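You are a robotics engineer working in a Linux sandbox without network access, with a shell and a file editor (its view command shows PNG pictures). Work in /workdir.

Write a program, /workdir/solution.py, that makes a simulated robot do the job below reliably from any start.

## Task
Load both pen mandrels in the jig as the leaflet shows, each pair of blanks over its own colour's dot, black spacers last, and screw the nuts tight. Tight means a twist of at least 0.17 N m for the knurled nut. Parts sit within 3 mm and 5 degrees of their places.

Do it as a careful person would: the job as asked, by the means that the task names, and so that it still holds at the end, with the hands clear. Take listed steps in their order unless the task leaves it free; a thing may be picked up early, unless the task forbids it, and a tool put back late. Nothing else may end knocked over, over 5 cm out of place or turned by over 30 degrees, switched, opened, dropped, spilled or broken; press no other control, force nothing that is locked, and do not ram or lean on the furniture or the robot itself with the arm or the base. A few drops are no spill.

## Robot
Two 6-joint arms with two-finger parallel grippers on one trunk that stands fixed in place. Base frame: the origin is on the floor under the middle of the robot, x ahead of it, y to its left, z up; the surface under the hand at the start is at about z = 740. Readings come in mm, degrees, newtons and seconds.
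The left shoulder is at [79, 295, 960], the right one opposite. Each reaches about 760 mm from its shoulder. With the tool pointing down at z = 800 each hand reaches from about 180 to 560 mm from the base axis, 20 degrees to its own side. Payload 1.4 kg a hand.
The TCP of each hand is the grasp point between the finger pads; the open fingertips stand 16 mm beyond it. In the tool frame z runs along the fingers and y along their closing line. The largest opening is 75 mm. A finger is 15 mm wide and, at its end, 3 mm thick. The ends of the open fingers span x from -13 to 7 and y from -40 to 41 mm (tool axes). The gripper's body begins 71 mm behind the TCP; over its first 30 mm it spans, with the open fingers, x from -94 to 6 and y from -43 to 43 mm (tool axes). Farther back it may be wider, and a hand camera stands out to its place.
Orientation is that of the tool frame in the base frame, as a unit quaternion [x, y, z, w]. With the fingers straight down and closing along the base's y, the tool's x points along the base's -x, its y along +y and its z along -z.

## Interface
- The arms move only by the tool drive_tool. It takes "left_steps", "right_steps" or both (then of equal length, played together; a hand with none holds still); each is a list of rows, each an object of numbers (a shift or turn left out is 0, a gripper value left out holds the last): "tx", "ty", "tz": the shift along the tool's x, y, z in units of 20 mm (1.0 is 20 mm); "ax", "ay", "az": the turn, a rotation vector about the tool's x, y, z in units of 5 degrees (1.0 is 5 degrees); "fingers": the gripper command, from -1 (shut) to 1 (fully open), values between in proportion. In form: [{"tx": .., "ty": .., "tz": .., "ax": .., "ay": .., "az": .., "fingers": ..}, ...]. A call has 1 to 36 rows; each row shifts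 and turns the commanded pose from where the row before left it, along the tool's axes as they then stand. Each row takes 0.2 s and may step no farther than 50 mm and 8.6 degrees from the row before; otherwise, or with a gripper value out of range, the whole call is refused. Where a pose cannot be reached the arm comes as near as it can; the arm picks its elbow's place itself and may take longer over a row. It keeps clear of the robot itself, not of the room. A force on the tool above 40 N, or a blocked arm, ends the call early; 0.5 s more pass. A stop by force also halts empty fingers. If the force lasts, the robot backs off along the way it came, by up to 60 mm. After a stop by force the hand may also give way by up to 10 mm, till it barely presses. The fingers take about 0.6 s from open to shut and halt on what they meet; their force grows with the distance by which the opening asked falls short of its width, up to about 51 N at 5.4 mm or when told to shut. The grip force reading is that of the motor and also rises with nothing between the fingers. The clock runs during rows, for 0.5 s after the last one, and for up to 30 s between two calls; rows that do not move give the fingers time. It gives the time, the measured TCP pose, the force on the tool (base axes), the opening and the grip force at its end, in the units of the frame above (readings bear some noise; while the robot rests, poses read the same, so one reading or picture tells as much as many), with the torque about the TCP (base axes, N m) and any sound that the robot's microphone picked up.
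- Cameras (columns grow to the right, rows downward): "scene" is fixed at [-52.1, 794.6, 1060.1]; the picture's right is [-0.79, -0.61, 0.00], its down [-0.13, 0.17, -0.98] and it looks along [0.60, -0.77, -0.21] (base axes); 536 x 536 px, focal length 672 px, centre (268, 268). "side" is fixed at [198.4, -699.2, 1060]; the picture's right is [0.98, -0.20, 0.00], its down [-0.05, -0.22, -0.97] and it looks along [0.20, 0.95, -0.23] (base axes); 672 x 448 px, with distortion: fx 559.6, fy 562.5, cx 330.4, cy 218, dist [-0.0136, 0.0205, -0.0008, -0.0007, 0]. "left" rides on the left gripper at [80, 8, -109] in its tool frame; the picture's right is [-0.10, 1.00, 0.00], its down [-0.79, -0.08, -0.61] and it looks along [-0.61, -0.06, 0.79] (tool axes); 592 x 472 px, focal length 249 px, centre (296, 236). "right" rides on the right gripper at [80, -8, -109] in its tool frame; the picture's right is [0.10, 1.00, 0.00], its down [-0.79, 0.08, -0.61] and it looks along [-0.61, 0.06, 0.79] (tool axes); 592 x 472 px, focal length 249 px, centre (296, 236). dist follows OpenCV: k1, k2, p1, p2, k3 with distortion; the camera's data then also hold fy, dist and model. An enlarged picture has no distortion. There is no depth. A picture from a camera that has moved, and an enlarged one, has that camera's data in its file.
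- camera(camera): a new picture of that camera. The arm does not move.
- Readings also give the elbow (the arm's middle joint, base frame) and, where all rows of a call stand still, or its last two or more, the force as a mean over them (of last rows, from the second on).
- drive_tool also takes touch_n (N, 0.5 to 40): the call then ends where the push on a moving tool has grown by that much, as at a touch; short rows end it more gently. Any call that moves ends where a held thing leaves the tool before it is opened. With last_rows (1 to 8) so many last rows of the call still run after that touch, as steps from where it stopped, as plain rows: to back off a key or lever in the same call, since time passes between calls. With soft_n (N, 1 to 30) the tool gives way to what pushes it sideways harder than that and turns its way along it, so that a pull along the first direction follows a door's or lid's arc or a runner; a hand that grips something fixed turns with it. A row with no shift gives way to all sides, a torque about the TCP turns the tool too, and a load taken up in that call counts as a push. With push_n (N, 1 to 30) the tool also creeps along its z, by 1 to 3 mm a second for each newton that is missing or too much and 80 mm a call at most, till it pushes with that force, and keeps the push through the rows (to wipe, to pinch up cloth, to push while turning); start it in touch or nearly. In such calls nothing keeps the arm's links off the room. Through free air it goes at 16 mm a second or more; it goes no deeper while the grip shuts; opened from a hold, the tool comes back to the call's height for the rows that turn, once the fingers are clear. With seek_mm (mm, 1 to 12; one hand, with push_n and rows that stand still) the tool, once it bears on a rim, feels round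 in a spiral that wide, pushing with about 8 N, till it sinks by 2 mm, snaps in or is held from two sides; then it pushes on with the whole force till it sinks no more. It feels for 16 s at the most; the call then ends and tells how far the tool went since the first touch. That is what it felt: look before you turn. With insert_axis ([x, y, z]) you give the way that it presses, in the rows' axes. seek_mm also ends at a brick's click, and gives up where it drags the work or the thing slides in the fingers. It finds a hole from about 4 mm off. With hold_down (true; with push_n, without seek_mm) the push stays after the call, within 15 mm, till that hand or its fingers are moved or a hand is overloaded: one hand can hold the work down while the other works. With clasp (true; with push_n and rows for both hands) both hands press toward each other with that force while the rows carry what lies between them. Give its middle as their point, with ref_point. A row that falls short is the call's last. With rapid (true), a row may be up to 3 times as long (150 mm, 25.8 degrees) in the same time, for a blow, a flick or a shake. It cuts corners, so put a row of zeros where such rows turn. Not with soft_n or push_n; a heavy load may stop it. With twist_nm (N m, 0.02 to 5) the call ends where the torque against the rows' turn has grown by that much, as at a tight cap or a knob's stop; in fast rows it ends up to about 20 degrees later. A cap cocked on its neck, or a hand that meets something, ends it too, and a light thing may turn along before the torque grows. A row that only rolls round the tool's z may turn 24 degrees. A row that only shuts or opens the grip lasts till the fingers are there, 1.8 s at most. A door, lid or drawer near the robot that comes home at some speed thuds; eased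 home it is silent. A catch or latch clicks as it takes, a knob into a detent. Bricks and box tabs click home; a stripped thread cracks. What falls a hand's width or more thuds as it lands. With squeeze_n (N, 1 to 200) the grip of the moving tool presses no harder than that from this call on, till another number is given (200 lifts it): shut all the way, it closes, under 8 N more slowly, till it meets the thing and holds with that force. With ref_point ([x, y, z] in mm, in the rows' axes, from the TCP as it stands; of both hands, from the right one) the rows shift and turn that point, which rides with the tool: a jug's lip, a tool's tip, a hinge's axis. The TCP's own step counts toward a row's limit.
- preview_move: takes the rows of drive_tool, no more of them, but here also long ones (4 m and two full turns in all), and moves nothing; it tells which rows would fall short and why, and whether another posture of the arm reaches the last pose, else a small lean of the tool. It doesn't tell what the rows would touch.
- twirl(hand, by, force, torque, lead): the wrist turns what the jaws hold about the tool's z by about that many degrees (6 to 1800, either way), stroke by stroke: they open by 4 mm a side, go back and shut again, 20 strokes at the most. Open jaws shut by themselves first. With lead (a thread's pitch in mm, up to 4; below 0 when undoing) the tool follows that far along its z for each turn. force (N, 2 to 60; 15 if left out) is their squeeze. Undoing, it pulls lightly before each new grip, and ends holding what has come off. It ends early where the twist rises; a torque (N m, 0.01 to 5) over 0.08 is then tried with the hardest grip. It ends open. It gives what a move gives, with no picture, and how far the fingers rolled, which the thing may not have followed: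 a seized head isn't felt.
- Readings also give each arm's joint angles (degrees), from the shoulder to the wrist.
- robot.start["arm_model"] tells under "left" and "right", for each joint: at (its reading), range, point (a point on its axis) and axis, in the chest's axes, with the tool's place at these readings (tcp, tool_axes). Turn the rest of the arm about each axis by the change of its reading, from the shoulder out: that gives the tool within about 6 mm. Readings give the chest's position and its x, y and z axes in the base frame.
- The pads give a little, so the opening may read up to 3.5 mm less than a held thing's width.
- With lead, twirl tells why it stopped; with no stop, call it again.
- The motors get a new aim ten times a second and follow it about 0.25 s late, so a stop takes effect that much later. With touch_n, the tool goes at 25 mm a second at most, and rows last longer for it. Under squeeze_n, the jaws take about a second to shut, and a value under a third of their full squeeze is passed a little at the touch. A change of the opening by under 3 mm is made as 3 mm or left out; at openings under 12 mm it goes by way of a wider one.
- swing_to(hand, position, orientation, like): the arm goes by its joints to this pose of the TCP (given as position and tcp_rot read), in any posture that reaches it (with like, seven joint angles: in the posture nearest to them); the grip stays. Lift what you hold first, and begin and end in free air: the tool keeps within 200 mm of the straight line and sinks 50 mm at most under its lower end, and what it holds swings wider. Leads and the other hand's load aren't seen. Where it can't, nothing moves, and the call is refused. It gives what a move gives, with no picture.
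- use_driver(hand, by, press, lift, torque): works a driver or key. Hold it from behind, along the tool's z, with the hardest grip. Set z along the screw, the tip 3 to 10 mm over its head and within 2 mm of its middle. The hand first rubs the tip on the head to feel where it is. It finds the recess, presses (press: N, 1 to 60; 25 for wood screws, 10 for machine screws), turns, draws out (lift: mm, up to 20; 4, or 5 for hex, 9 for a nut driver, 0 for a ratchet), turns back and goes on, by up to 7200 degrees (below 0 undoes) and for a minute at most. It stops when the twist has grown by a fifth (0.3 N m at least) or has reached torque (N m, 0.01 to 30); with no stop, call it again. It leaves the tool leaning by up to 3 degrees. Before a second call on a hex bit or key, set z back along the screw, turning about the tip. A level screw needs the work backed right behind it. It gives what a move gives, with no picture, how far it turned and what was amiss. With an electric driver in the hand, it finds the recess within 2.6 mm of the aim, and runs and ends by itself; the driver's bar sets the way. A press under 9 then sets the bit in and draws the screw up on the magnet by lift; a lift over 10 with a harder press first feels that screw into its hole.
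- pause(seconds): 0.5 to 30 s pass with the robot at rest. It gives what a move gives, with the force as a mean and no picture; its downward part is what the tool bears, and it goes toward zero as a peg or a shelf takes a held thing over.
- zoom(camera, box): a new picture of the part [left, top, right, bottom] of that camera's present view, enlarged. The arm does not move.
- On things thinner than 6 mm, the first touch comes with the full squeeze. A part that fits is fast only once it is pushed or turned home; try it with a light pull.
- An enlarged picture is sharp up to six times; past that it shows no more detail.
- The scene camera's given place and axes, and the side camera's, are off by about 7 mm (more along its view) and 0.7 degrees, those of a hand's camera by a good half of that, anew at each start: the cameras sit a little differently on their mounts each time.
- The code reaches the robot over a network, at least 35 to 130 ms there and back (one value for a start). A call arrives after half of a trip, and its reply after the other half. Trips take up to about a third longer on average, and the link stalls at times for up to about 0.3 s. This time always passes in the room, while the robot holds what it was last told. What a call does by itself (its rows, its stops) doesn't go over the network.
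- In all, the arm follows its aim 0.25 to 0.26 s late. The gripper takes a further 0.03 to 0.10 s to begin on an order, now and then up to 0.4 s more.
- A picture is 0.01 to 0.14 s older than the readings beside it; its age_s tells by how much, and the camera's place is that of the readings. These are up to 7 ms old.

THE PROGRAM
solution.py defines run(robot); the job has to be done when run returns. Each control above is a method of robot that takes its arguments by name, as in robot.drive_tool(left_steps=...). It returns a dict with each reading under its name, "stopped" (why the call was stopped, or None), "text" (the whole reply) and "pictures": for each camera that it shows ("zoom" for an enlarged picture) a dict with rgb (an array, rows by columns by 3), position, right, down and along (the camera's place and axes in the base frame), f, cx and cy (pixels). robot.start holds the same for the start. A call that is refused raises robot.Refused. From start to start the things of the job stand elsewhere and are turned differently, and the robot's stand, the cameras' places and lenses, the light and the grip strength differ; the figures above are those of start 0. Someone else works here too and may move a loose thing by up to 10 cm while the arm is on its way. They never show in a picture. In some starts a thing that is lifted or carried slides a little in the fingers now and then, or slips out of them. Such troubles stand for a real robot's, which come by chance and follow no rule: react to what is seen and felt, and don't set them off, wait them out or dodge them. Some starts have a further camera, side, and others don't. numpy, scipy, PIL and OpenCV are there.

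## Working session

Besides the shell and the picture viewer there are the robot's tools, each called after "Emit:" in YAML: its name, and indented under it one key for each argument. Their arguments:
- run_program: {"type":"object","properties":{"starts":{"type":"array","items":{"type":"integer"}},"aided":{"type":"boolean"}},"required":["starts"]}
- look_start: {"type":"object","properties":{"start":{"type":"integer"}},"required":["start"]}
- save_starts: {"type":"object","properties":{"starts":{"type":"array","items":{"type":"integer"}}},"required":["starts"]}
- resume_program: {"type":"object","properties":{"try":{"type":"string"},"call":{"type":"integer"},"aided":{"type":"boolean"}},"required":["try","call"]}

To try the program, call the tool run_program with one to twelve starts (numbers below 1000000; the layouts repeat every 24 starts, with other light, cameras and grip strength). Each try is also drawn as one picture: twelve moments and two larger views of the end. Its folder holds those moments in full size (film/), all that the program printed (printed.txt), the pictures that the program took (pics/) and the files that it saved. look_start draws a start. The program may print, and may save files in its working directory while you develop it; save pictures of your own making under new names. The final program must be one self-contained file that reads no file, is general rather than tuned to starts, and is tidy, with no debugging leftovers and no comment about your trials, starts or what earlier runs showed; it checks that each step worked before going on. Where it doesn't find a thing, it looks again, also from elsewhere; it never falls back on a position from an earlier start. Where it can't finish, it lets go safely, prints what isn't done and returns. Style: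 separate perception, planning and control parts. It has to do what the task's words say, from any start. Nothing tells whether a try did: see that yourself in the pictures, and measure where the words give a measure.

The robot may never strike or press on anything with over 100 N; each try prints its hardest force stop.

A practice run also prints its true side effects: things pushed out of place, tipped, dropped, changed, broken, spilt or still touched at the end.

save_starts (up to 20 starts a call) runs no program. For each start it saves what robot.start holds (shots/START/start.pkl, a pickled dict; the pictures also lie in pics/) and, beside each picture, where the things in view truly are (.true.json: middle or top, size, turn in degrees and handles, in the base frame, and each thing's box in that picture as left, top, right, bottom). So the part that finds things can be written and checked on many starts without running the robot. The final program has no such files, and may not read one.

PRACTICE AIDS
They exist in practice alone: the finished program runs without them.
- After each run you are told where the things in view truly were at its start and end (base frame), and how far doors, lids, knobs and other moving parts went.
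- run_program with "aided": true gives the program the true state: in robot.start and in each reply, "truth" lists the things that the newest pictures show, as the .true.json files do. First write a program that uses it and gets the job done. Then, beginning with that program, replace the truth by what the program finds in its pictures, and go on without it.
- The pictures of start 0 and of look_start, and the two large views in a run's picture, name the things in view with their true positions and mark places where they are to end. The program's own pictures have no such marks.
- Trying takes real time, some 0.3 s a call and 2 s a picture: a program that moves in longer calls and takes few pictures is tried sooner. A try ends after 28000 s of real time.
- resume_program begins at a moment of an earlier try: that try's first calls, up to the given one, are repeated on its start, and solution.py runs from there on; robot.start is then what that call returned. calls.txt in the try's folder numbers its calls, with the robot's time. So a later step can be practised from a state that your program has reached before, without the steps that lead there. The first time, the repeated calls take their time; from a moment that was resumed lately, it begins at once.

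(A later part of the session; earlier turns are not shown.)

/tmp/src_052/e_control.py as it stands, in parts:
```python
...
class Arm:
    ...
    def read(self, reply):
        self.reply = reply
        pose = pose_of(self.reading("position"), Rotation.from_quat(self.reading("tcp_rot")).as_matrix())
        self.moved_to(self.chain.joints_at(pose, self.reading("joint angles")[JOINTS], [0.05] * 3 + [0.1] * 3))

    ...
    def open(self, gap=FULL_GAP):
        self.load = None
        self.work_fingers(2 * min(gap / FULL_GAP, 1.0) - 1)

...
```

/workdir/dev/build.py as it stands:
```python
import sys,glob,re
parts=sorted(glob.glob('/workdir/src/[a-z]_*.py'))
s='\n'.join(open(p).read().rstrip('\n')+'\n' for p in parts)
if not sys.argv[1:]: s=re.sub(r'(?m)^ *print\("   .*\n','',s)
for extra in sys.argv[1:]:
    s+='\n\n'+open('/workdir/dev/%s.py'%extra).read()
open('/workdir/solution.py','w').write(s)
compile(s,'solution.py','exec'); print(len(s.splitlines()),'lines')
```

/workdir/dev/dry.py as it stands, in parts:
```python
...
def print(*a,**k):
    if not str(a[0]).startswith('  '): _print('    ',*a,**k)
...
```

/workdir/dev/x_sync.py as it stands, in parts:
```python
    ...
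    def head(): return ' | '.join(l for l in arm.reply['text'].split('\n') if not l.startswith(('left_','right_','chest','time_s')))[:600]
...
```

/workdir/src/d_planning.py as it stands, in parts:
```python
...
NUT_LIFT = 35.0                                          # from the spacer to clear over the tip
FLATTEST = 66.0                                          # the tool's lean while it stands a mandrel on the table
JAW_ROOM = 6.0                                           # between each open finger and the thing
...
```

```bash
cd /workdir; sed -i 's/^FLATTEST = 66.0 /FLATTEST = 75.0 /' src/d_planning.py; python3 - <<'E'
import glob,re,numpy as np
for f in sorted(g for p in ('045','046','052','056') for g in glob.glob('runs/%s_start*/detail.txt'%p)):
    L=open(f).read().split('\n'); R={int(l.split()[0]):l for l in open(f.replace('detail','readings')) if l[0].isdigit()}
    for i,l in enumerate(L):
        if l.startswith('  > '): head=l
        if l.startswith('   !') and 'held thing left' in L[i+1]:
            c=int(re.search(r'call (\d+)',l)[1]); k=max(n for n in R if n<=c and 'stopped' in R[n]); p=lambda n:np.array([float(x) for x in re.search(r'p\[(.*?)\]',R[n])[1].split()])
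            b=max(n for n in R if n<k); rv=next((x for x in L[i+1:i+8] if x.startswith('   review')),'')
            m=re.search(r"\('(\w+)', array\(\[(.*?)\]\), (\w+).*\] (\[.*\])",rv)
            row=re.search(r'row (\d+)',L[i+1]); n=re.search(r' n(\d+)',R[k])[1]
            res='-' if not m else 'LOST' if m[4]!='[]' else '%s %s d%.0f'%(m[2].replace(' ',''),'L' if m[3]=='True' else 'S',np.linalg.norm(np.array([float(x) for x in m[2].split(',')])[:2]-p(k)[:2]))
            print(f[5:8],f.split('start')[1].split('/')[0],head.split()[1],'from',p(b).round(),'stop',p(k).round(),'row %s/%s'%(row and row[1],n),res)
E
```

```text
045 61 brass from [352. -47. 794.] stop [368. -15. 967.] row 14/32 385.,56.,746. S d73
045 61 nut from [267.  12. 793.] stop [388.  45. 945.] row 27/36 LOST
045 63 steel from [553. -47. 797.] stop [ 506.  -83. 1038.] row 16/27 580.,-130.,746. L d88
045 64 steel from [ 380. -104.  804.] stop [ 526.    6. 1021.] row 20/28 403.,70.,746. S d139
045 64 yellow from [473. 191. 836.] stop [429. 150. 952.] row 14/36 LOST
045 65 steel from [362. -70. 763.] stop [367. -67. 801.] row 6/7 367.,-81.,746. L d14
046 70 purple from [350. -17. 832.] stop [357.  18. 977.] row 16/36 LOST
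046 73 nut from [ 430. -207.  800.] stop [ 470.  -95. 1063.] row 27/36 543.,-165.,746. S d101
046 75 steel from [631.  52. 792.] stop [ 555.   50. 1049.] row 12/20 569.,94.,746. L d46
046 75 nut from [ 308. -231.  794.] stop [ 406. -162.  958.] row 14/30 279.,-229.,746. S d143
046 76 steel from [ 474. -196.  803.] stop [ 429. -310. 1001.] row 20/32 344.,-333.,746. L d88
046 76 nut from [ 486. -475.  760.] stop [ 487. -476.  798.] row 7/7 480.,-465.,746. S d13
046 80 nut from [ 496. -195.  789.] stop [529. -88. 952.] row 18/33 509.,-147.,746. S d62
052 82 yellow from [376. 107. 828.] stop [402.  92. 844.] row 5/36 396.,114.,765. S d23
052 82 steel from [ 386. -126.  758.] stop [ 388. -126.  794.] row 7/7 410.,-120.,746. S d23
052 83 steel from [357. 219. 795.] stop [ 440.  100. 1026.] row 24/33 386.,293.,746. L d201
052 83 brass from [ 233. -172.  803.] stop [ 370. -142.  942.] row 13/27 348.,-160.,746. S d28
052 87 steel from [ 511. -228.  798.] stop [ 514. -158.  921.] row 12/29 521.,-174.,746. S d17
052 87 nut from [ 282. -120.  797.] stop [354. -91. 902.] row 15/36 334.,-93.,752. L d20
052 87 nut from [285.  35. 763.] stop [292.  38. 805.] row 7/7 293.,34.,746. S d4
052 89 nut from [ 293. -147.  796.] stop [ 335. -105.  864.] row 9/36 307.,-127.,746. S d35
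052 91 yellow from [542. 166. 787.] stop [545. 166. 836.] row 8/8 544.,176.,765. S d10
056 94 yellow from [566.  41. 830.] stop [ 297.   11. 1036.] row 27/36 LOST
```

```bash
cd /workdir; timeout 500 python3 dev/dry.py 0 4 7 | cut -c1-200; python3 dev/build.py hooks x_full
```

```text
0 [8, 8] [True, True] calls 546 t 1050 9s
4 [8, 8] [True, True] calls 570 t 1067 10s
7 [8, 8] [True, True] calls 557 t 1118 8s
3344 lines
```

Emit:
run_program:
  starts: [105,106,107,108,109,110,111,112,113,114,115,124]

```text
start 105: the program ran to its end; ended at 1943 s after 1023 calls; force stops 0; side effects: none; picture: runs/060_start105/film.png
truly, at the start (base frame, mm): pen mandrel middle [486.0, 200.0, 871.0], turned -90.0 degrees; steel bushing middle [600.0, -50.0, 745.0], turned -65.0 degrees; purple pen blank middle [630.0, 288.0, 765.0], turned -79.0 degrees; brass bushing middle [530.0, -274.0, 746.0], turned -96.0 degrees; purple pen blank middle [320.0, 12.0, 765.0], turned 105.0 degrees; steel bushing middle [344.0, -29.0, 745.0], turned 119.0 degrees; black spacer middle [323.0, -230.0, 748.0], turned 116.0 degrees; pen mandrel middle [554.0, 200.0, 871.0], turned -90.0 degrees; steel bushing middle [295.0, -193.0, 745.0], turned 23.0 degrees; yellow pen blank middle [289.0, 149.0, 765.0], turned -87.0 degrees; brass bushing middle [408.0, 60.0, 746.0], turned 108.0 degrees; yellow pen blank middle [391.0, 246.0, 765.0], turned 153.0 degrees; steel bushing middle [373.0, -72.0, 745.0], turned 36.0 degrees; black spacer middle [561.0, 21.0, 748.0], turned -34.0 degrees; knurled nut middle [379.0, -139.0, 745.0], turned 88.0 degrees; knurled nut middle [675.0, -243.0, 745.0], turned -64.0 degrees
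truly, at the end (base frame, mm): pen mandrel middle [490.0, 5.0, 871.0], turned -93.0 degrees; steel bushing middle [490.0, 5.0, 829.0], turned -59.0 degrees; purple pen blank middle [490.0, 5.0, 860.0], turned -91.0 degrees; brass bushing middle [490.0, 5.0, 891.0], turned -71.0 degrees; purple pen blank middle [490.0, 5.0, 922.0], turned -3.0 degrees; steel bushing middle [490.0, -105.0, 952.0], turned 85.0 degrees; black spacer middle [490.0, -105.0, 966.0], turned 81.0 degrees; pen mandrel middle [490.0, -105.0, 870.0], turned -154.0 degrees; steel bushing middle [490.0, 5.0, 952.0], turned 34.0 degrees; yellow pen blank middle [490.0, -105.0, 922.0], turned -180.0 degrees; brass bushing middle [490.0, -105.0, 891.0], turned 76.0 degrees; yellow pen blank middle [490.0, -105.0, 860.0], turned 90.0 degrees; steel bushing middle [490.0, -105.0, 829.0], turned 17.0 degrees; black spacer middle [490.0, 5.0, 966.0], turned -77.0 degrees; knurled nut middle [490.0, -105.0, 979.0], turned 89.0 degrees; knurled nut middle [490.0, 5.0, 979.0], turned -42.0 degrees
Both mandrels are loaded and their nuts are tight.
calls 1023 setbacks 0 t 1943 real 1367 [8, 8] [True, True]

start 106: the program ran to its end; ended at 2215 s after 1221 calls; force stops 0; side effects: none; picture: runs/060_start106/film.png
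truly, at the start (base frame, mm): pen mandrel middle [536.0, 300.0, 871.0], turned -90.0 degrees; steel bushing middle [412.0, -55.0, 745.0], turned 156.0 degrees; purple pen blank middle [391.0, 221.0, 765.0], turned -135.0 degrees; brass bushing middle [491.0, -121.0, 746.0], turned -13.0 degrees; purple pen blank middle [439.0, 342.0, 765.0], turned 117.0 degrees; steel bushing middle [397.0, -133.0, 745.0], turned -35.0 degrees; black spacer middle [458.0, -78.0, 748.0], turned -97.0 degrees; pen mandrel middle [604.0, 300.0, 871.0], turned -90.0 degrees; steel bushing middle [415.0, -17.0, 745.0], turned 154.0 degrees; yellow pen blank middle [381.0, 106.0, 765.0], turned -117.0 degrees; brass bushing middle [362.0, -123.0, 746.0], turned 67.0 degrees; yellow pen blank middle [377.0, 312.0, 765.0], turned -174.0 degrees; steel bushing middle [603.0, -93.0, 745.0], turned -145.0 degrees; black spacer middle [631.0, 54.0, 748.0], turned 119.0 degrees; knurled nut middle [434.0, -210.0, 745.0], turned -6.0 degrees; knurled nut middle [548.0, 211.0, 745.0], turned -123.0 degrees
truly, at the end (base frame, mm): pen mandrel middle [540.0, 105.0, 871.0], turned -94.0 degrees; steel bushing middle [540.0, -5.0, 829.0], turned 163.0 degrees; purple pen blank middle [540.0, 105.0, 860.0], turned -91.0 degrees; brass bushing middle [540.0, -5.0, 891.0], turned -1.0 degrees; purple pen blank middle [540.0, 105.0, 922.0], turned 86.0 degrees; steel bushing middle [540.0, 105.0, 952.0], turned -8.0 degrees; black spacer middle [540.0, -5.0, 966.0], turned -92.0 degrees; pen mandrel middle [540.0, -5.0, 871.0], turned -154.0 degrees; steel bushing middle [540.0, 105.0, 829.0], turned 172.0 degrees; yellow pen blank middle [540.0, -5.0, 860.0], turned -94.0 degrees; brass bushing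 middle [540.0, 105.0, 891.0], turned 86.0 degrees; yellow pen blank middle [540.0, -5.0, 922.0], turned -168.0 degrees; steel bushing middle [540.0, -5.0, 952.0], turned -117.0 degrees; black spacer middle [540.0, 105.0, 966.0], turned 161.0 degrees; knurled nut middle [540.0, -5.0, 979.0], turned -21.0 degrees; knurled nut middle [540.0, 105.0, 979.0], turned -152.0 degrees
Both mandrels are loaded and their nuts are tight.
calls 1221 setbacks 1 t 2215 real 1528 [8, 8] [True, True]

start 107: the program ran to its end; ended at 1915 s after 956 calls; force stops 0; side effects: none; picture: runs/060_start107/film.png
truly, at the start (base frame, mm): pen mandrel middle [436.0, 250.0, 871.0], turned -90.0 degrees; steel bushing middle [569.0, -19.0, 745.0], turned -83.0 degrees; purple pen blank middle [304.0, -138.0, 765.0], turned -109.0 degrees; brass bushing middle [232.0, -175.0, 746.0], turned -163.0 degrees; purple pen blank middle [504.0, 359.0, 765.0], turned 124.0 degrees; steel bushing middle [344.0, -231.0, 745.0], turned -106.0 degrees; black spacer middle [402.0, -216.0, 748.0], turned -76.0 degrees; pen mandrel middle [504.0, 250.0, 871.0], turned -90.0 degrees; steel bushing middle [360.0, 213.0, 745.0], turned -87.0 degrees; yellow pen blank middle [576.0, 324.0, 765.0], turned 21.0 degrees; brass bushing middle [330.0, -75.0, 746.0], turned 177.0 degrees; yellow pen blank middle [321.0, -16.0, 765.0], turned -30.0 degrees; steel bushing middle [490.0, -196.0, 745.0], turned 123.0 degrees; black spacer middle [531.0, -67.0, 748.0], turned -29.0 degrees; knurled nut middle [368.0, -122.0, 745.0], turned -87.0 degrees; knurled nut middle [595.0, -115.0, 745.0], turned -150.0 degrees
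truly, at the end (base frame, mm): pen mandrel middle [440.0, -55.0, 870.0], turned -154.0 degrees; steel bushing middle [440.0, 55.0, 952.0], turned -100.0 degrees; purple pen blank middle [440.0, 55.0, 860.0], turned -1.0 degrees; brass bushing middle [440.0, -55.0, 891.0], turned -130.0 degrees; purple pen blank middle [440.0, 55.0, 922.0], turned 84.0 degrees; steel bushing middle [440.0, -55.0, 952.0], turned -116.0 degrees; black spacer middle [440.0, -55.0, 966.0], turned -102.0 degrees; pen mandrel middle [440.0, 55.0, 870.0], turned -154.0 degrees; steel bushing middle [440.0, 55.0, 829.0], turned -105.0 degrees; yellow pen blank middle [440.0, -55.0, 922.0], turned 87.0 degrees; brass bushing middle [440.0, 55.0, 891.0], turned -168.0 degrees; yellow pen blank middle [440.0, -55.0, 860.0], turned -95.0 degrees; steel bushing middle [440.0, -55.0, 829.0], turned 153.0 degrees; black spacer middle [440.0, 55.0, 966.0], turned -67.0 degrees; knurled nut middle [440.0, -55.0, 979.0], turned -70.0 degrees; knurled nut middle [440.0, 55.0, 979.0], turned -147.0 degrees
Both mandrels are loaded and their nuts are tight.
calls 956 setbacks 0 t 1915 real 1378 [8, 8] [True, True]

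start 108: the program ran to its end; ended at 1910 s after 1044 calls; force stops 0; side effects: none; picture: runs/060_start108/film.png
truly, at the start (base frame, mm): pen mandrel middle [436.0, 300.0, 871.0], turned -90.0 degrees; steel bushing middle [527.0, -157.0, 745.0], turned -134.0 degrees; purple pen blank middle [513.0, 191.0, 765.0], turned 94.0 degrees; brass bushing middle [574.0, -197.0, 746.0], turned 177.0 degrees; purple pen blank middle [582.0, 308.0, 765.0], turned -44.0 degrees; steel bushing middle [352.0, -192.0, 745.0], turned 113.0 degrees; black spacer middle [271.0, -55.0, 748.0], turned 129.0 degrees; pen mandrel middle [504.0, 300.0, 871.0], turned -90.0 degrees; steel bushing middle [557.0, 49.0, 745.0], turned 160.0 degrees; yellow pen blank middle [351.0, 98.0, 765.0], turned -129.0 degrees; brass bushing middle [558.0, 16.0, 746.0], turned 98.0 degrees; yellow pen blank middle [604.0, 253.0, 765.0], turned 179.0 degrees; steel bushing middle [243.0, 175.0, 745.0], turned 110.0 degrees; black spacer middle [264.0, 71.0, 748.0], turned -33.0 degrees; knurled nut middle [275.0, -187.0, 745.0], turned -4.0 degrees; knurled nut middle [401.0, -119.0, 745.0], turned -2.0 degrees
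truly, at the end (base frame, mm): pen mandrel middle [440.0, -5.0, 871.0], turned -154.0 degrees; steel bushing middle [440.0, -5.0, 952.0], turned -113.0 degrees; purple pen blank middle [440.0, 105.0, 860.0], turned 88.0 degrees; brass bushing middle [440.0, -5.0, 891.0], turned -149.0 degrees; purple pen blank middle [440.0, 105.0, 922.0], turned -92.0 degrees; steel bushing middle [440.0, 105.0, 829.0], turned 151.0 degrees; black spacer middle [440.0, 105.0, 966.0], turned 151.0 degrees; pen mandrel middle [440.0, 105.0, 870.0], turned -94.0 degrees; steel bushing middle [440.0, 105.0, 952.0], turned -153.0 degrees; yellow pen blank middle [440.0, -5.0, 860.0], turned 179.0 degrees; brass bushing middle [440.0, 105.0, 891.0], turned 80.0 degrees; yellow pen blank middle [440.0, -5.0, 922.0], turned 177.0 degrees; steel bushing middle [440.0, -5.0, 829.0], turned 49.0 degrees; black spacer middle [440.0, -5.0, 966.0], turned -69.0 degrees; knurled nut middle [440.0, 105.0, 979.0], turned 49.0 degrees; knurled nut middle [440.0, -5.0, 979.0], turned 3.0 degrees
Both mandrels are loaded and their nuts are tight.
calls 1044 setbacks 2 t 1910 real 1327 [8, 8] [True, True]

start 109: the program ran to its end; ended at 1615 s after 948 calls; force stops 0; side effects: none; picture: runs/060_start109/film.png
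truly, at the start (base frame, mm): pen mandrel middle [436.0, 300.0, 871.0], turned -90.0 degrees; steel bushing middle [566.0, -8.0, 745.0], turned 2.0 degrees; purple pen blank middle [285.0, 242.0, 765.0], turned -133.0 degrees; brass bushing middle [355.0, -44.0, 746.0], turned -125.0 degrees; purple pen blank middle [230.0, 118.0, 765.0], turned 77.0 degrees; steel bushing middle [507.0, 19.0, 745.0], turned -53.0 degrees; black spacer middle [380.0, -225.0, 748.0], turned -82.0 degrees; pen mandrel middle [504.0, 300.0, 871.0], turned -90.0 degrees; steel bushing middle [302.0, -51.0, 745.0], turned -30.0 degrees; yellow pen blank middle [409.0, 192.0, 765.0], turned -66.0 degrees; brass bushing middle [289.0, 48.0, 746.0], turned 29.0 degrees; yellow pen blank middle [463.0, 211.0, 765.0], turned -138.0 degrees; steel bushing middle [416.0, -73.0, 745.0], turned -161.0 degrees; black spacer middle [338.0, 98.0, 748.0], turned 34.0 degrees; knurled nut middle [267.0, 2.0, 745.0], turned -86.0 degrees; knurled nut middle [605.0, -70.0, 745.0], turned -130.0 degrees
truly, at the end (base frame, mm): pen mandrel middle [440.0, -5.0, 871.0], turned -150.0 degrees; steel bushing middle [566.0, -8.0, 745.0], turned 2.0 degrees; purple pen blank middle [467.0, 104.0, 832.0], turned 3.0 degrees; brass bushing middle [440.0, -5.0, 891.0], turned -112.0 degrees; purple pen blank middle [440.0, 105.0, 860.0], turned -178.0 degrees; steel bushing middle [440.0, -5.0, 829.0], turned -107.0 degrees; black spacer middle [380.0, -225.0, 748.0], turned -82.0 degrees; pen mandrel middle [440.0, 105.0, 871.0], turned -151.0 degrees; steel bushing middle [440.0, 105.0, 829.0], turned -8.0 degrees; yellow pen blank middle [440.0, -5.0, 860.0], turned -84.0 degrees; brass bushing middle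 [440.0, 105.0, 891.0], turned 47.0 degrees; yellow pen blank middle [440.0, -5.0, 922.0], turned -86.0 degrees; steel bushing middle [416.0, -73.0, 745.0], turned -161.0 degrees; black spacer middle [338.0, 98.0, 748.0], turned 34.0 degrees; knurled nut middle [267.0, 2.0, 745.0], turned -86.0 degrees; knurled nut middle [605.0, -70.0, 745.0], turned -130.0 degrees
The job is not done: a thing is not found again (purple).
calls 948 setbacks 4 t 1615 real 1092 [4, 5] [False, False]

start 110: the program ran to its end; ended at 2174 s after 1132 calls; force stops 0; side effects: none; picture: runs/060_start110/film.png
truly, at the start (base frame, mm): pen mandrel middle [536.0, 300.0, 871.0], turned -90.0 degrees; steel bushing middle [619.0, -21.0, 745.0], turned -111.0 degrees; purple pen blank middle [389.0, 99.0, 765.0], turned -148.0 degrees; brass bushing middle [446.0, 132.0, 746.0], turned -156.0 degrees; purple pen blank middle [634.0, 128.0, 765.0], turned -169.0 degrees; steel bushing middle [449.0, 97.0, 745.0], turned 26.0 degrees; black spacer middle [384.0, -14.0, 748.0], turned -54.0 degrees; pen mandrel middle [604.0, 300.0, 871.0], turned -90.0 degrees; steel bushing middle [728.0, -180.0, 745.0], turned 34.0 degrees; yellow pen blank middle [438.0, 172.0, 765.0], turned -139.0 degrees; brass bushing middle [679.0, 67.0, 746.0], turned 155.0 degrees; yellow pen blank middle [661.0, 186.0, 765.0], turned -139.0 degrees; steel bushing middle [477.0, -166.0, 745.0], turned -174.0 degrees; black spacer middle [449.0, 247.0, 748.0], turned -73.0 degrees; knurled nut middle [360.0, -196.0, 745.0], turned -163.0 degrees; knurled nut middle [439.0, 24.0, 745.0], turned 132.0 degrees
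truly, at the end (base frame, mm): pen mandrel middle [540.0, 105.0, 871.0], turned -93.0 degrees; steel bushing middle [540.0, 105.0, 829.0], turned -135.0 degrees; purple pen blank middle [540.0, 105.0, 860.0], turned -90.0 degrees; brass bushing middle [540.0, -5.0, 891.0], turned -171.0 degrees; purple pen blank middle [540.0, 105.0, 922.0], turned -91.0 degrees; steel bushing middle [540.0, 105.0, 952.0], turned 21.0 degrees; black spacer middle [540.0, -5.0, 966.0], turned -71.0 degrees; pen mandrel middle [540.0, -5.0, 870.0], turned -153.0 degrees; steel bushing middle [540.0, -5.0, 952.0], turned 51.0 degrees; yellow pen blank middle [540.0, -5.0, 860.0], turned 180.0 degrees; brass bushing middle [540.0, 105.0, 891.0], turned -157.0 degrees; yellow pen blank middle [540.0, -5.0, 922.0], turned -90.0 degrees; steel bushing middle [540.0, -5.0, 829.0], turned -169.0 degrees; black spacer middle [540.0, 105.0, 966.0], turned -92.0 degrees; knurled nut middle [540.0, -5.0, 979.0], turned 158.0 degrees; knurled nut middle [540.0, 105.0, 979.0], turned 131.0 degrees
Both mandrels are loaded and their nuts are tight.
calls 1132 setbacks 2 t 2173 real 1480 [8, 8] [True, True]

start 111: the program ran to its end; ended at 2172 s after 1136 calls; force stops 0; side effects: none; picture: runs/060_start111/film.png
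truly, at the start (base frame, mm): pen mandrel middle [436.0, 250.0, 871.0], turned -90.0 degrees; steel bushing middle [551.0, -278.0, 745.0], turned 105.0 degrees; purple pen blank middle [264.0, 226.0, 765.0], turned -60.0 degrees; brass bushing middle [588.0, 13.0, 746.0], turned 3.0 degrees; purple pen blank middle [421.0, 145.0, 765.0], turned -94.0 degrees; steel bushing middle [547.0, -233.0, 745.0], turned 108.0 degrees; black spacer middle [330.0, -251.0, 748.0], turned -16.0 degrees; pen mandrel middle [504.0, 250.0, 871.0], turned -90.0 degrees; steel bushing middle [228.0, -139.0, 745.0], turned 75.0 degrees; yellow pen blank middle [273.0, 149.0, 765.0], turned 177.0 degrees; brass bushing middle [291.0, -165.0, 746.0], turned -71.0 degrees; yellow pen blank middle [253.0, 18.0, 765.0], turned 53.0 degrees; steel bushing middle [558.0, -42.0, 745.0], turned 118.0 degrees; black spacer middle [305.0, -68.0, 748.0], turned 45.0 degrees; knurled nut middle [290.0, -122.0, 745.0], turned -35.0 degrees; knurled nut middle [549.0, 38.0, 745.0], turned 98.0 degrees
truly, at the end (base frame, mm): pen mandrel middle [440.0, -55.0, 871.0], turned -154.0 degrees; steel bushing middle [440.0, -55.0, 829.0], turned 136.0 degrees; purple pen blank middle [440.0, 55.0, 922.0], turned -93.0 degrees; brass bushing middle [440.0, 55.0, 891.0], turned 31.0 degrees; purple pen blank middle [440.0, 55.0, 860.0], turned -91.0 degrees; steel bushing middle [440.0, 55.0, 829.0], turned 139.0 degrees; black spacer middle [440.0, -55.0, 966.0], turned 43.0 degrees; pen mandrel middle [440.0, 55.0, 870.0], turned -94.0 degrees; steel bushing middle [440.0, 55.0, 952.0], turned 126.0 degrees; yellow pen blank middle [440.0, -55.0, 860.0], turned 93.0 degrees; brass bushing middle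 [440.0, -55.0, 891.0], turned -64.0 degrees; yellow pen blank middle [440.0, -55.0, 922.0], turned -90.0 degrees; steel bushing middle [440.0, -55.0, 952.0], turned 90.0 degrees; black spacer middle [440.0, 55.0, 966.0], turned 59.0 degrees; knurled nut middle [440.0, 55.0, 979.0], turned 28.0 degrees; knurled nut middle [440.0, -55.0, 979.0], turned 110.0 degrees
Both mandrels are loaded and their nuts are tight.
calls 1136 setbacks 2 t 2172 real 1451 [8, 8] [True, True]

start 112: the program ran to its end; ended at 1789 s after 930 calls; force stops 0; side effects: none; picture: runs/060_start112/film.png
truly, at the start (base frame, mm): pen mandrel middle [536.0, 350.0, 871.0], turned -90.0 degrees; steel bushing middle [380.0, -158.0, 745.0], turned 168.0 degrees; purple pen blank middle [404.0, 316.0, 765.0], turned -145.0 degrees; brass bushing middle [399.0, 95.0, 746.0], turned 40.0 degrees; purple pen blank middle [632.0, 152.0, 765.0], turned -136.0 degrees; steel bushing middle [410.0, 230.0, 745.0], turned 142.0 degrees; black spacer middle [449.0, 122.0, 748.0], turned 68.0 degrees; pen mandrel middle [604.0, 350.0, 871.0], turned -90.0 degrees; steel bushing middle [553.0, -23.0, 745.0], turned 70.0 degrees; yellow pen blank middle [625.0, 253.0, 765.0], turned 120.0 degrees; brass bushing middle [434.0, 5.0, 746.0], turned 107.0 degrees; yellow pen blank middle [476.0, 195.0, 765.0], turned -175.0 degrees; steel bushing middle [632.0, -96.0, 745.0], turned -82.0 degrees; black spacer middle [539.0, 208.0, 748.0], turned -32.0 degrees; knurled nut middle [380.0, 7.0, 745.0], turned 127.0 degrees; knurled nut middle [449.0, -110.0, 745.0], turned -55.0 degrees
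truly, at the end (base frame, mm): pen mandrel middle [540.0, 155.0, 871.0], turned -93.0 degrees; steel bushing middle [540.0, 45.0, 829.0], turned -174.0 degrees; purple pen blank middle [540.0, 155.0, 860.0], turned 178.0 degrees; brass bushing middle [540.0, 155.0, 891.0], turned 54.0 degrees; purple pen blank middle [540.0, 155.0, 922.0], turned -92.0 degrees; steel bushing middle [540.0, 155.0, 829.0], turned 113.0 degrees; black spacer middle [540.0, 155.0, 966.0], turned 76.0 degrees; pen mandrel middle [540.0, 45.0, 871.0], turned -154.0 degrees; steel bushing middle [540.0, 155.0, 952.0], turned 38.0 degrees; yellow pen blank middle [540.0, 45.0, 922.0], turned 89.0 degrees; brass bushing middle [540.0, 45.0, 891.0], turned 104.0 degrees; yellow pen blank middle [540.0, 45.0, 860.0], turned -179.0 degrees; steel bushing middle [540.0, 45.0, 952.0], turned -69.0 degrees; black spacer middle [540.0, 45.0, 966.0], turned -9.0 degrees; knurled nut middle [540.0, 155.0, 979.0], turned 148.0 degrees; knurled nut middle [540.0, 45.0, 979.0], turned -61.0 degrees
Both mandrels are loaded and their nuts are tight.
calls 930 setbacks 0 t 1789 real 1319 [8, 8] [True, True]

start 113: the program ran to its end; ended at 1897 s after 982 calls; force stops 0; side effects: none; picture: runs/060_start113/film.png
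truly, at the start (base frame, mm): pen mandrel middle [436.0, 300.0, 871.0], turned -90.0 degrees; steel bushing middle [371.0, -71.0, 745.0], turned 64.0 degrees; purple pen blank middle [563.0, 195.0, 765.0], turned -90.0 degrees; brass bushing middle [520.0, 213.0, 746.0], turned -11.0 degrees; purple pen blank middle [556.0, 54.0, 765.0], turned -142.0 degrees; steel bushing middle [520.0, 9.0, 745.0], turned 132.0 degrees; black spacer middle [356.0, -223.0, 748.0], turned -135.0 degrees; pen mandrel middle [504.0, 300.0, 871.0], turned -90.0 degrees; steel bushing middle [269.0, 42.0, 745.0], turned 52.0 degrees; yellow pen blank middle [241.0, -35.0, 765.0], turned 137.0 degrees; brass bushing middle [410.0, -165.0, 746.0], turned 155.0 degrees; yellow pen blank middle [353.0, 83.0, 765.0], turned -137.0 degrees; steel bushing middle [469.0, -245.0, 745.0], turned -114.0 degrees; black spacer middle [361.0, -6.0, 748.0], turned 112.0 degrees; knurled nut middle [295.0, -153.0, 745.0], turned -65.0 degrees; knurled nut middle [521.0, -210.0, 745.0], turned -152.0 degrees
truly, at the end (base frame, mm): pen mandrel middle [440.0, 105.0, 871.0], turned -93.0 degrees; steel bushing middle [440.0, -5.0, 952.0], turned 66.0 degrees; purple pen blank middle [440.0, 105.0, 860.0], turned -90.0 degrees; brass bushing middle [440.0, 105.0, 891.0], turned -38.0 degrees; purple pen blank middle [440.0, 105.0, 922.0], turned -93.0 degrees; steel bushing middle [440.0, 105.0, 952.0], turned 67.0 degrees; black spacer middle [440.0, 105.0, 966.0], turned -83.0 degrees; pen mandrel middle [440.0, -5.0, 870.0], turned -153.0 degrees; steel bushing middle [440.0, 105.0, 829.0], turned 77.0 degrees; yellow pen blank middle [440.0, -5.0, 922.0], turned -92.0 degrees; brass bushing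 middle [440.0, -5.0, 891.0], turned 167.0 degrees; yellow pen blank middle [440.0, -5.0, 860.0], turned -92.0 degrees; steel bushing middle [440.0, -5.0, 829.0], turned -68.0 degrees; black spacer middle [440.0, -5.0, 966.0], turned 110.0 degrees; knurled nut middle [440.0, 105.0, 979.0], turned -24.0 degrees; knurled nut middle [440.0, -5.0, 979.0], turned -118.0 degrees
Both mandrels are loaded and their nuts are tight.
calls 982 setbacks 0 t 1897 real 1368 [8, 8] [True, True]

start 114: the program ran to its end; ended at 2033 s after 1080 calls; force stops 0; side effects: none; picture: runs/060_start114/film.png
truly, at the start (base frame, mm): pen mandrel middle [436.0, 250.0, 871.0], turned -90.0 degrees; steel bushing middle [437.0, -205.0, 745.0], turned -41.0 degrees; purple pen blank middle [347.0, 68.0, 765.0], turned -98.0 degrees; brass bushing middle [232.0, -130.0, 746.0], turned -39.0 degrees; purple pen blank middle [322.0, 158.0, 765.0], turned -56.0 degrees; steel bushing middle [587.0, 65.0, 745.0], turned -99.0 degrees; black spacer middle [381.0, -269.0, 748.0], turned -130.0 degrees; pen mandrel middle [504.0, 250.0, 871.0], turned -90.0 degrees; steel bushing middle [267.0, -108.0, 745.0], turned -133.0 degrees; yellow pen blank middle [548.0, 69.0, 765.0], turned 70.0 degrees; brass bushing middle [537.0, 2.0, 746.0], turned 125.0 degrees; yellow pen blank middle [550.0, 111.0, 765.0], turned 78.0 degrees; steel bushing middle [231.0, -223.0, 745.0], turned -51.0 degrees; black spacer middle [401.0, -132.0, 748.0], turned 114.0 degrees; knurled nut middle [327.0, -152.0, 745.0], turned 32.0 degrees; knurled nut middle [496.0, -193.0, 745.0], turned 58.0 degrees
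truly, at the end (base frame, mm): pen mandrel middle [440.0, -55.0, 871.0], turned -153.0 degrees; steel bushing middle [440.0, -55.0, 829.0], turned -26.0 degrees; purple pen blank middle [440.0, 55.0, 922.0], turned -1.0 degrees; brass bushing middle [440.0, 55.0, 891.0], turned 18.0 degrees; purple pen blank middle [440.0, 55.0, 860.0], turned -3.0 degrees; steel bushing middle [440.0, -55.0, 952.0], turned -113.0 degrees; black spacer middle [440.0, 55.0, 966.0], turned -97.0 degrees; pen mandrel middle [440.0, 55.0, 871.0], turned -154.0 degrees; steel bushing middle [440.0, 55.0, 829.0], turned -97.0 degrees; yellow pen blank middle [440.0, -55.0, 922.0], turned -90.0 degrees; brass bushing middle [440.0, -55.0, 891.0], turned 62.0 degrees; yellow pen blank middle [440.0, -55.0, 860.0], turned 85.0 degrees; steel bushing middle [440.0, 55.0, 952.0], turned 2.0 degrees; black spacer middle [440.0, -55.0, 966.0], turned 119.0 degrees; knurled nut middle [440.0, 55.0, 979.0], turned 72.0 degrees; knurled nut middle [440.0, -55.0, 979.0], turned 97.0 degrees
Both mandrels are loaded and their nuts are tight.
calls 1080 setbacks 0 t 2033 real 1392 [8, 8] [True, True]

start 115: the program ran to its end; ended at 2184 s after 1193 calls; force stops 0; side effects: none; picture: runs/060_start115/film.png
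truly, at the start (base frame, mm): pen mandrel middle [536.0, 250.0, 871.0], turned -90.0 degrees; steel bushing middle [433.0, 16.0, 745.0], turned 22.0 degrees; purple pen blank middle [617.0, 148.0, 765.0], turned 13.0 degrees; brass bushing middle [538.0, -262.0, 746.0], turned 131.0 degrees; purple pen blank middle [407.0, 162.0, 765.0], turned -59.0 degrees; steel bushing middle [396.0, -272.0, 745.0], turned -28.0 degrees; black spacer middle [344.0, -224.0, 748.0], turned -47.0 degrees; pen mandrel middle [604.0, 250.0, 871.0], turned -90.0 degrees; steel bushing middle [436.0, 99.0, 745.0], turned 171.0 degrees; yellow pen blank middle [543.0, 168.0, 765.0], turned -63.0 degrees; brass bushing middle [478.0, -149.0, 746.0], turned 177.0 degrees; yellow pen blank middle [334.0, 227.0, 765.0], turned 168.0 degrees; steel bushing middle [435.0, -75.0, 745.0], turned -168.0 degrees; black spacer middle [638.0, -67.0, 748.0], turned 158.0 degrees; knurled nut middle [376.0, -14.0, 745.0], turned 62.0 degrees; knurled nut middle [484.0, -204.0, 745.0], turned -107.0 degrees
truly, at the end (base frame, mm): pen mandrel middle [540.0, 55.0, 870.0], turned -94.0 degrees; steel bushing middle [540.0, 55.0, 829.0], turned 32.0 degrees; purple pen blank middle [540.0, 55.0, 922.0], turned 10.0 degrees; brass bushing middle [540.0, -55.0, 891.0], turned 145.0 degrees; purple pen blank middle [540.0, 55.0, 860.0], turned -1.0 degrees; steel bushing middle [540.0, -55.0, 952.0], turned 78.0 degrees; black spacer middle [540.0, -55.0, 966.0], turned 49.0 degrees; pen mandrel middle [540.0, -55.0, 870.0], turned -153.0 degrees; steel bushing middle [540.0, 55.0, 952.0], turned -179.0 degrees; yellow pen blank middle [540.0, -55.0, 922.0], turned -96.0 degrees; brass bushing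 middle [540.0, 55.0, 891.0], turned -179.0 degrees; yellow pen blank middle [540.0, -55.0, 860.0], turned 89.0 degrees; steel bushing middle [540.0, -55.0, 829.0], turned -177.0 degrees; black spacer middle [540.0, 55.0, 966.0], turned -160.0 degrees; knurled nut middle [540.0, 55.0, 979.0], turned 64.0 degrees; knurled nut middle [540.0, -55.0, 979.0], turned -116.0 degrees
Both mandrels are loaded and their nuts are tight.
calls 1193 setbacks 0 t 2184 real 1488 [8, 8] [True, True]

start 124: the program ran to its end; ended at 1677 s after 892 calls; force stops 0; side effects: none; picture: runs/060_start124/film.png
truly, at the start (base frame, mm): pen mandrel middle [626.0, -202.0, 871.0], turned -135.0 degrees; steel bushing middle [580.0, -424.0, 745.0], turned -26.0 degrees; purple pen blank middle [337.0, -336.0, 765.0], turned -70.0 degrees; brass bushing middle [433.0, -528.0, 746.0], turned 165.0 degrees; purple pen blank middle [396.0, -169.0, 765.0], turned -123.0 degrees; steel bushing middle [306.0, -609.0, 745.0], turned -179.0 degrees; black spacer middle [242.0, -305.0, 748.0], turned -176.0 degrees; pen mandrel middle [675.0, -250.0, 871.0], turned -135.0 degrees; steel bushing middle [354.0, -463.0, 745.0], turned -74.0 degrees; yellow pen blank middle [395.0, -575.0, 765.0], turned 126.0 degrees; brass bushing middle [421.0, -265.0, 746.0], turned -164.0 degrees; yellow pen blank middle [423.0, -124.0, 765.0], turned 116.0 degrees; steel bushing middle [334.0, -491.0, 745.0], turned -65.0 degrees; black spacer middle [354.0, -292.0, 748.0], turned -80.0 degrees; knurled nut middle [301.0, -549.0, 745.0], turned -99.0 degrees; knurled nut middle [493.0, -462.0, 745.0], turned 28.0 degrees
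truly, at the end (base frame, mm): pen mandrel middle [491.0, -343.0, 871.0], turned -139.0 degrees; steel bushing middle [414.0, -421.0, 829.0], turned -55.0 degrees; purple pen blank middle [491.0, -343.0, 922.0], turned -48.0 degrees; brass bushing middle [413.0, -421.0, 891.0], turned 165.0 degrees; purple pen blank middle [491.0, -343.0, 860.0], turned 135.0 degrees; black spacer middle [413.0, -421.0, 966.0], turned -128.0 degrees; pen mandrel middle [414.0, -421.0, 871.0], turned -139.0 degrees; steel bushing middle [413.0, -421.0, 952.0], turned -68.0 degrees; yellow pen blank middle [414.0, -421.0, 860.0], turned 135.0 degrees; brass bushing middle [491.0, -343.0, 891.0], turned 176.0 degrees; yellow pen blank middle [413.0, -421.0, 922.0], turned 43.0 degrees; steel bushing middle [491.0, -343.0, 952.0], turned -33.0 degrees; black spacer middle [491.0, -343.0, 966.0], turned -131.0 degrees; knurled nut middle [491.0, -343.0, 979.0], turned -56.0 degrees; knurled nut middle [414.0, -421.0, 979.0], turned -28.0 degrees
Both mandrels are loaded and their nuts are tight.
calls 892 setbacks 0 t 1677 real 1185 [8, 8] [True, True]
```

```bash
cd /workdir; grep -B3 -A2 -E 'Trying|^   !' runs/060_start109/detail.txt | cut -c1-260 | head -120; tail -5 runs/060_start109/printed.txt
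```

```text
  > steel [404. -34.] r tilt 39 lean 0 askew 0.0 az 20.0 30.0 cost 10.7 [ 350. -140.] call 73 see 0 t 184
   !1 take take take come_from_above look call 81 see 1 gap [75.0, 24.9]
Setback: the steel is not seen where it should be.
   review 5 [('steel', array([514.,  16., 746.]), False, 0, 0.86)] []
--
   load [-0. -0.  0.] [-0.1 -0.   0. ] 0.85
   engage -2.2 [-1.99  0.87 -3.45] [-13.2 -11.8 -12.3  -5.3   6.2   3.3   0.   -3.8  -4.2]
   load [ 0.1  0.1 -0. ] [ 0.1 -0.1  0.1] 0.83
Trying again: the mandrel is not seen where it should be.
Trying again: the mandrel is not seen where it should be.
Trying again: the mandrel is not seen where it should be.
   !2 deliver thread_part engage look call 690 see 304 gap [18.7, 32.8]
Setback: the mandrel is not seen where it should be.
   load [-0.1  0.1 -0. ] [0.5 0.4 0. ] 0.82
--
  > purple [270. 121.] l tilt 57 lean 0.0 askew 0.0 az 180.0 0.0 cost 9.3 purple call 719 see 311 t 1167
   pick [2.62 0.03 1.49]
   load [-0.3  0.4  1. ] [-0.1 -0.3  0.1] 0.93
Trying again: the mandrel is not seen where it should be.
   load [ 0.2  0.  -0. ] [ 0.  -0.1  0. ] 0.94
Trying again: the mandrel is not seen where it should be.
   load [ 0.2 -0.  -0.1] [-0.  -0.2 -0.1] 0.93
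   engage -0.4 [-0.35 -0.38 -5.22] [-1.   0.5 -0.6  0.8 -7.8  3.5 -1.  -0.2  2.1]
   apart 0.0
   lowered 92 of 94 [-0.6  0.3 -0.6]
   seated 0.69 [-16.65   6.05   7.27] yaw -1
   !3 deliver thread_part see_seated call 792 see 332 gap [32.7, 32.8]
Setback: the purple is not seen on the rod.
   seated 0.78 [-20.36  -8.91   9.86] yaw 6
   review 32 [('yellow', array([444.,  -9., 923.]), False, 94, 0.89)] ['purple']
   !4 review review call 944 see 531 gap [44.7, 32.8]
The job is not done: a thing is not found again (purple).
The purple side still lacks: blank, steel, spacer, nut.
The job is not done: a thing is not found again (purple).
calls 948 setbacks 4 t 1615 real 1092 [4, 5] [False, False]
```

```bash
cd /workdir; cat src/f_survey*
```

```text
class Survey:
    """Looks over the table with both hands, calibrates the arms and maps what it finds."""

    def __init__(self, arms, world):
        self.arms, self.world = arms, world
        self.shots, self.fingertips = [], {}
        self.random = np.random.default_rng(0)
        cells = np.stack(np.meshgrid(*[np.arange(*ends, 30) for ends in AREA], TABLE), -1).reshape(-1, 3) + OVER_FLOOR
        self.cells = cells[np.min([level_distance(cells, arm.chain.points[0]) for arm in arms], 0) < 700]
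        self.unseen = np.ones(len(self.cells))

    def take_turn(self, arm):
        for other in self.arms:
            if other is not arm:
                other.park()

    def shoot(self, arm):
        view = arm.wide_view()
        sightings = [(part.kind, view.project(part.middle), part.score, part.yaw) for part in find_parts(view, 0.52)]
        view.forget()
        self.unseen *= 1 - 0.75 * in_sight(arm.chain, arm.joints[None], self.cells, self.world.screens())[0]
        return Shot(arm.chain, arm.joints, arm.play, view, sightings)

    def learn(self, arm):
        """Take a shot and let it correct the calibration."""
        known = [part for part, _ in gather(self.shots, 16)]
        self.shots.append(self.shoot(arm))
        align(self.shots[-1], known)
        self.calibrate(22)

    def calibrate(self, tolerance):
        return adjust([arm.chain for arm in self.arms], self.shots, gather(self.shots, tolerance), self.fingertips)

    def interest(self, places):
        """What a look at each cell is worth: most where it is unseen and near to these places."""
        nearest = level_distance(self.cells[:, None], places).min(1)
        return self.unseen * (0.15 + np.exp(-(nearest / 170) ** 2))

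    def go_to_best(self, arm, poses, merit):
        for index in np.argsort(-merit)[:8]:
            way = route(arm.chain, arm.joints, poses[index], self.world.solids(), arm.gap, arm.load)
            with suppress(Stopped):
                if way:
                    return arm.follow(way[1:], rest=4)
        raise Trouble(f"the {arm.side} arm finds no place to look from")

    def high_poses(self, arm):
        """Poses to look down from, and how well each shows each cell."""
        self.take_turn(arm)
        poses = viewpoints(arm.chain, self.world, 900, TABLE + 295, (8, 38), self.random)
        return poses, in_sight(arm.chain, poses, self.cells, self.world.screens())

    def explore(self, arm, looks):
        """Look from above at the parts of the table that have been seen least."""
        poses, sight = self.high_poses(arm)
        for _ in range(looks):
            marks = np.array([part.middle for part, _ in gather(self.shots, 16)]).reshape(-1, 3)
            overlap = np.minimum(in_sight(arm.chain, poses, marks, self.world.screens()).sum(1), 4) + 0.5
            self.go_to_best(arm, poses, sight @ self.interest(marks if len(marks) else [[400.0, 0, TABLE]]) * overlap)
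            self.learn(arm)

    def refine(self, arm, looks):
        """Look at the parts from postures like those of the work, each unlike those before."""
        self.take_turn(arm)
        poses = viewpoints(arm.chain, self.world, 900, TABLE + 130, (20, 48), self.random)
        marks = np.array([part.middle for part, members in gather(self.shots, 12) if len(members) > 1])
        sight = np.minimum(in_sight(arm.chain, poses, marks, self.world.screens()).sum(1), 7)
        for _ in range(looks):
            before = np.array([shot.joints for shot in self.shots if shot.chain is arm.chain])
            self.go_to_best(arm, poses, sight * np.linalg.norm(poses[:, None] - before, axis=-1).min(1) ** 0.7)
            self.learn(arm)

    def see_fingertips(self, arm):
        views = [shot.view for shot in self.shots if shot.chain is arm.chain]
        own = copy(views[0])
        own.pose = arm.chain.mount()
        self.fingertips[arm.chain] = find_fingertips(views, own.project(FINGERTIP * [[1, -1, 1], [1, 1, 1]]))

    def map_fixtures(self):
        views = [shot.view for shot in self.shots]
        jig, rack = find_jig(views), find_mandrels(views)
        if jig and rack:
            self.world.jig, self.world.bodies = jig, [jig, *rack]
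        return bool(jig and rack)

    def map_parts(self):
        """Put the best-seen parts of each kind on the map; tells whether all are there."""
        self.world.bodies = [body for body in self.world.bodies if body not in self.world.loose(*PARTS)]
        views = [shot.view for shot in self.shots]
        for part, members in sorted(gather(self.shots, 10), key=lambda group: -group[0].score):
            if (len(self.world.of_kind(part.kind)) < COUNTS[part.kind] and len(members) > 1
                    and all(level_distance(part.at, other.at) > 12 for other in self.world.bodies)):
                self.world.bodies.append(confirm(part, views, [3, 3, 0, 0, 0, 10 * (part.kind in BLANKS)], (3, 2, 2)))
        return not self.world.missing()

    def map_clutter(self):
        solids = [solid for body in self.world.bodies for solid in solids_of(body)]
        circles = find_clutter([shot.view for shot in self.shots], lambda cells: distances(cells + UP, solids) < 25)
        self.world.clutter = [column(place, radius + 20) for place, radius in circles]

    def run(self):
        for arm in self.arms:
            arm.rise()
        for attempt in range(4):
            for arm in self.arms:
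                self.explore(arm, 3 if attempt else 5)
            self.calibrate(14)
            if self.map_fixtures():
                break
        else:
            raise Trouble("the jig and the mandrels were not found")
        self.map_parts()
        self.map_clutter()
        for arm in self.arms[::-1]:
            self.refine(arm, 5)
            self.see_fingertips(arm)
        for attempts_left in (2, 1, 0):
            self.calibrate(10)
            self.map_fixtures()
            if self.map_parts() or not attempts_left:
                break
            for arm in self.arms:
                self.explore(arm, 2)
        self.map_clutter()
        self.world.mark_spots()
        self.cells = np.vstack([self.cells, *map(perches_of, self.world.fixtures)])
        self.world.stacks = [Stack(self.world.jig, side) for side in (1, -1)]

    # ---- Things that have gone astray

    def masked(self, arm, view, bodies):
        for hull in finger_hulls(arm.pose, arm.gap) + [hull for body in bodies for hull in hulls_of(body)]:
            view.hide(hull)
        return view

    def is_new(self, place, least, without=()):
        """Whether a place is this far from all that the map holds."""
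        return AREA[0][0] - 30 < place[0] < AREA[0][1] and distances(place[None], self.world.solids(without))[0] > least

    def strays(self, arm, shot, lost):
        """The missing things that close views show where a shot has something that is not on the map."""
        view, tried, finds = self.masked(arm, shot.view, self.world.bodies), [], []
        patches = sorted(find_patches(view), key=lambda patch: level_distance(view.at_height(patch[0], TABLE), lost))
        for pixel, kinds in [(pixel, (kind,)) for kind, pixel, *_ in shot.sightings] + patches:
            place = view.at_height(pixel, TABLE + 8)
            kinds = [kind for kind in self.world.missing() if kind in kinds]
            new = self.is_new(place, 5) or "mandrel" in kinds and self.is_new(view.at_height(pixel, TABLE + SHANK + 13), 5)
            if (kinds and new and len(tried) < 7 and level_distance(place, view.eye) < 520
                    and all(level_distance(place, other) > 10 for other in tried)):
                tried.append(place)
                close = self.masked(arm, arm.close_view(place[None], 75 if "mandrel" in kinds else 35), self.world.bodies)
                finds += sorted(find for kind in kinds
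                                for find in identify(seen_toward(kind, close, close.project(place)), close))[-1:]
        return [find for find in finds if self.is_new(find.body.middle, 3)]

    def perched(self, arm):
        """The missing parts that close views surely show on the jig or on the rack."""
        finds = []
        for fixture, kind in product(self.world.fixtures, set(self.world.missing()) & set(PARTS)):
            places = perches_of(fixture)
            places = places[in_sight(arm.chain, arm.joints[None], places, self.world.screens())[0] > 0.7] - OVER_FLOOR
            if len(places) > 5:
                close = self.masked(arm, arm.close_view(places, 20), self.world.of_kind(*PARTS))
                finds += sorted(identify([body.moved(place) for place in places for body in resting_poses(kind)], close))[-1:]
        return [find for find in finds if find.sure]

    def review(self, lost):
        """Find what the map lacks, beginning round the place where it was lost; two looks have to agree."""
        self.unseen, earlier, latest = np.ones(len(self.cells)), [], []
        for turn, arm in enumerate(sorted(self.arms, key=lambda arm: level_distance(arm.chain.points[0], lost)) * 4):
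            poses, sight = self.high_poses(arm)
            for look in range(4):
                merit = sight @ self.interest([lost]) + sum(
                    300 * from_a_corner(arm.chain, poses, find.body, self.world.screens()) for find in latest)
                self.go_to_best(arm, poses, merit * (span(poses, arm.joints) > 150))
                earlier, latest = earlier + latest, self.strays(arm, self.shoot(arm), lost)
                latest += self.perched(arm) if turn or look > 1 else []
                for body in filter(None, starmap(agreed, product(latest, earlier))):
                    if body.kind in self.world.missing() and self.is_new(body.middle, 1, self.world.fixtures):
                        self.world.bodies.append(handier(self.arms, self.world, body))
                if not self.world.missing():
                    return
        raise Hopeless(f"a thing is not found again ({', '.join(self.world.missing())})")
```

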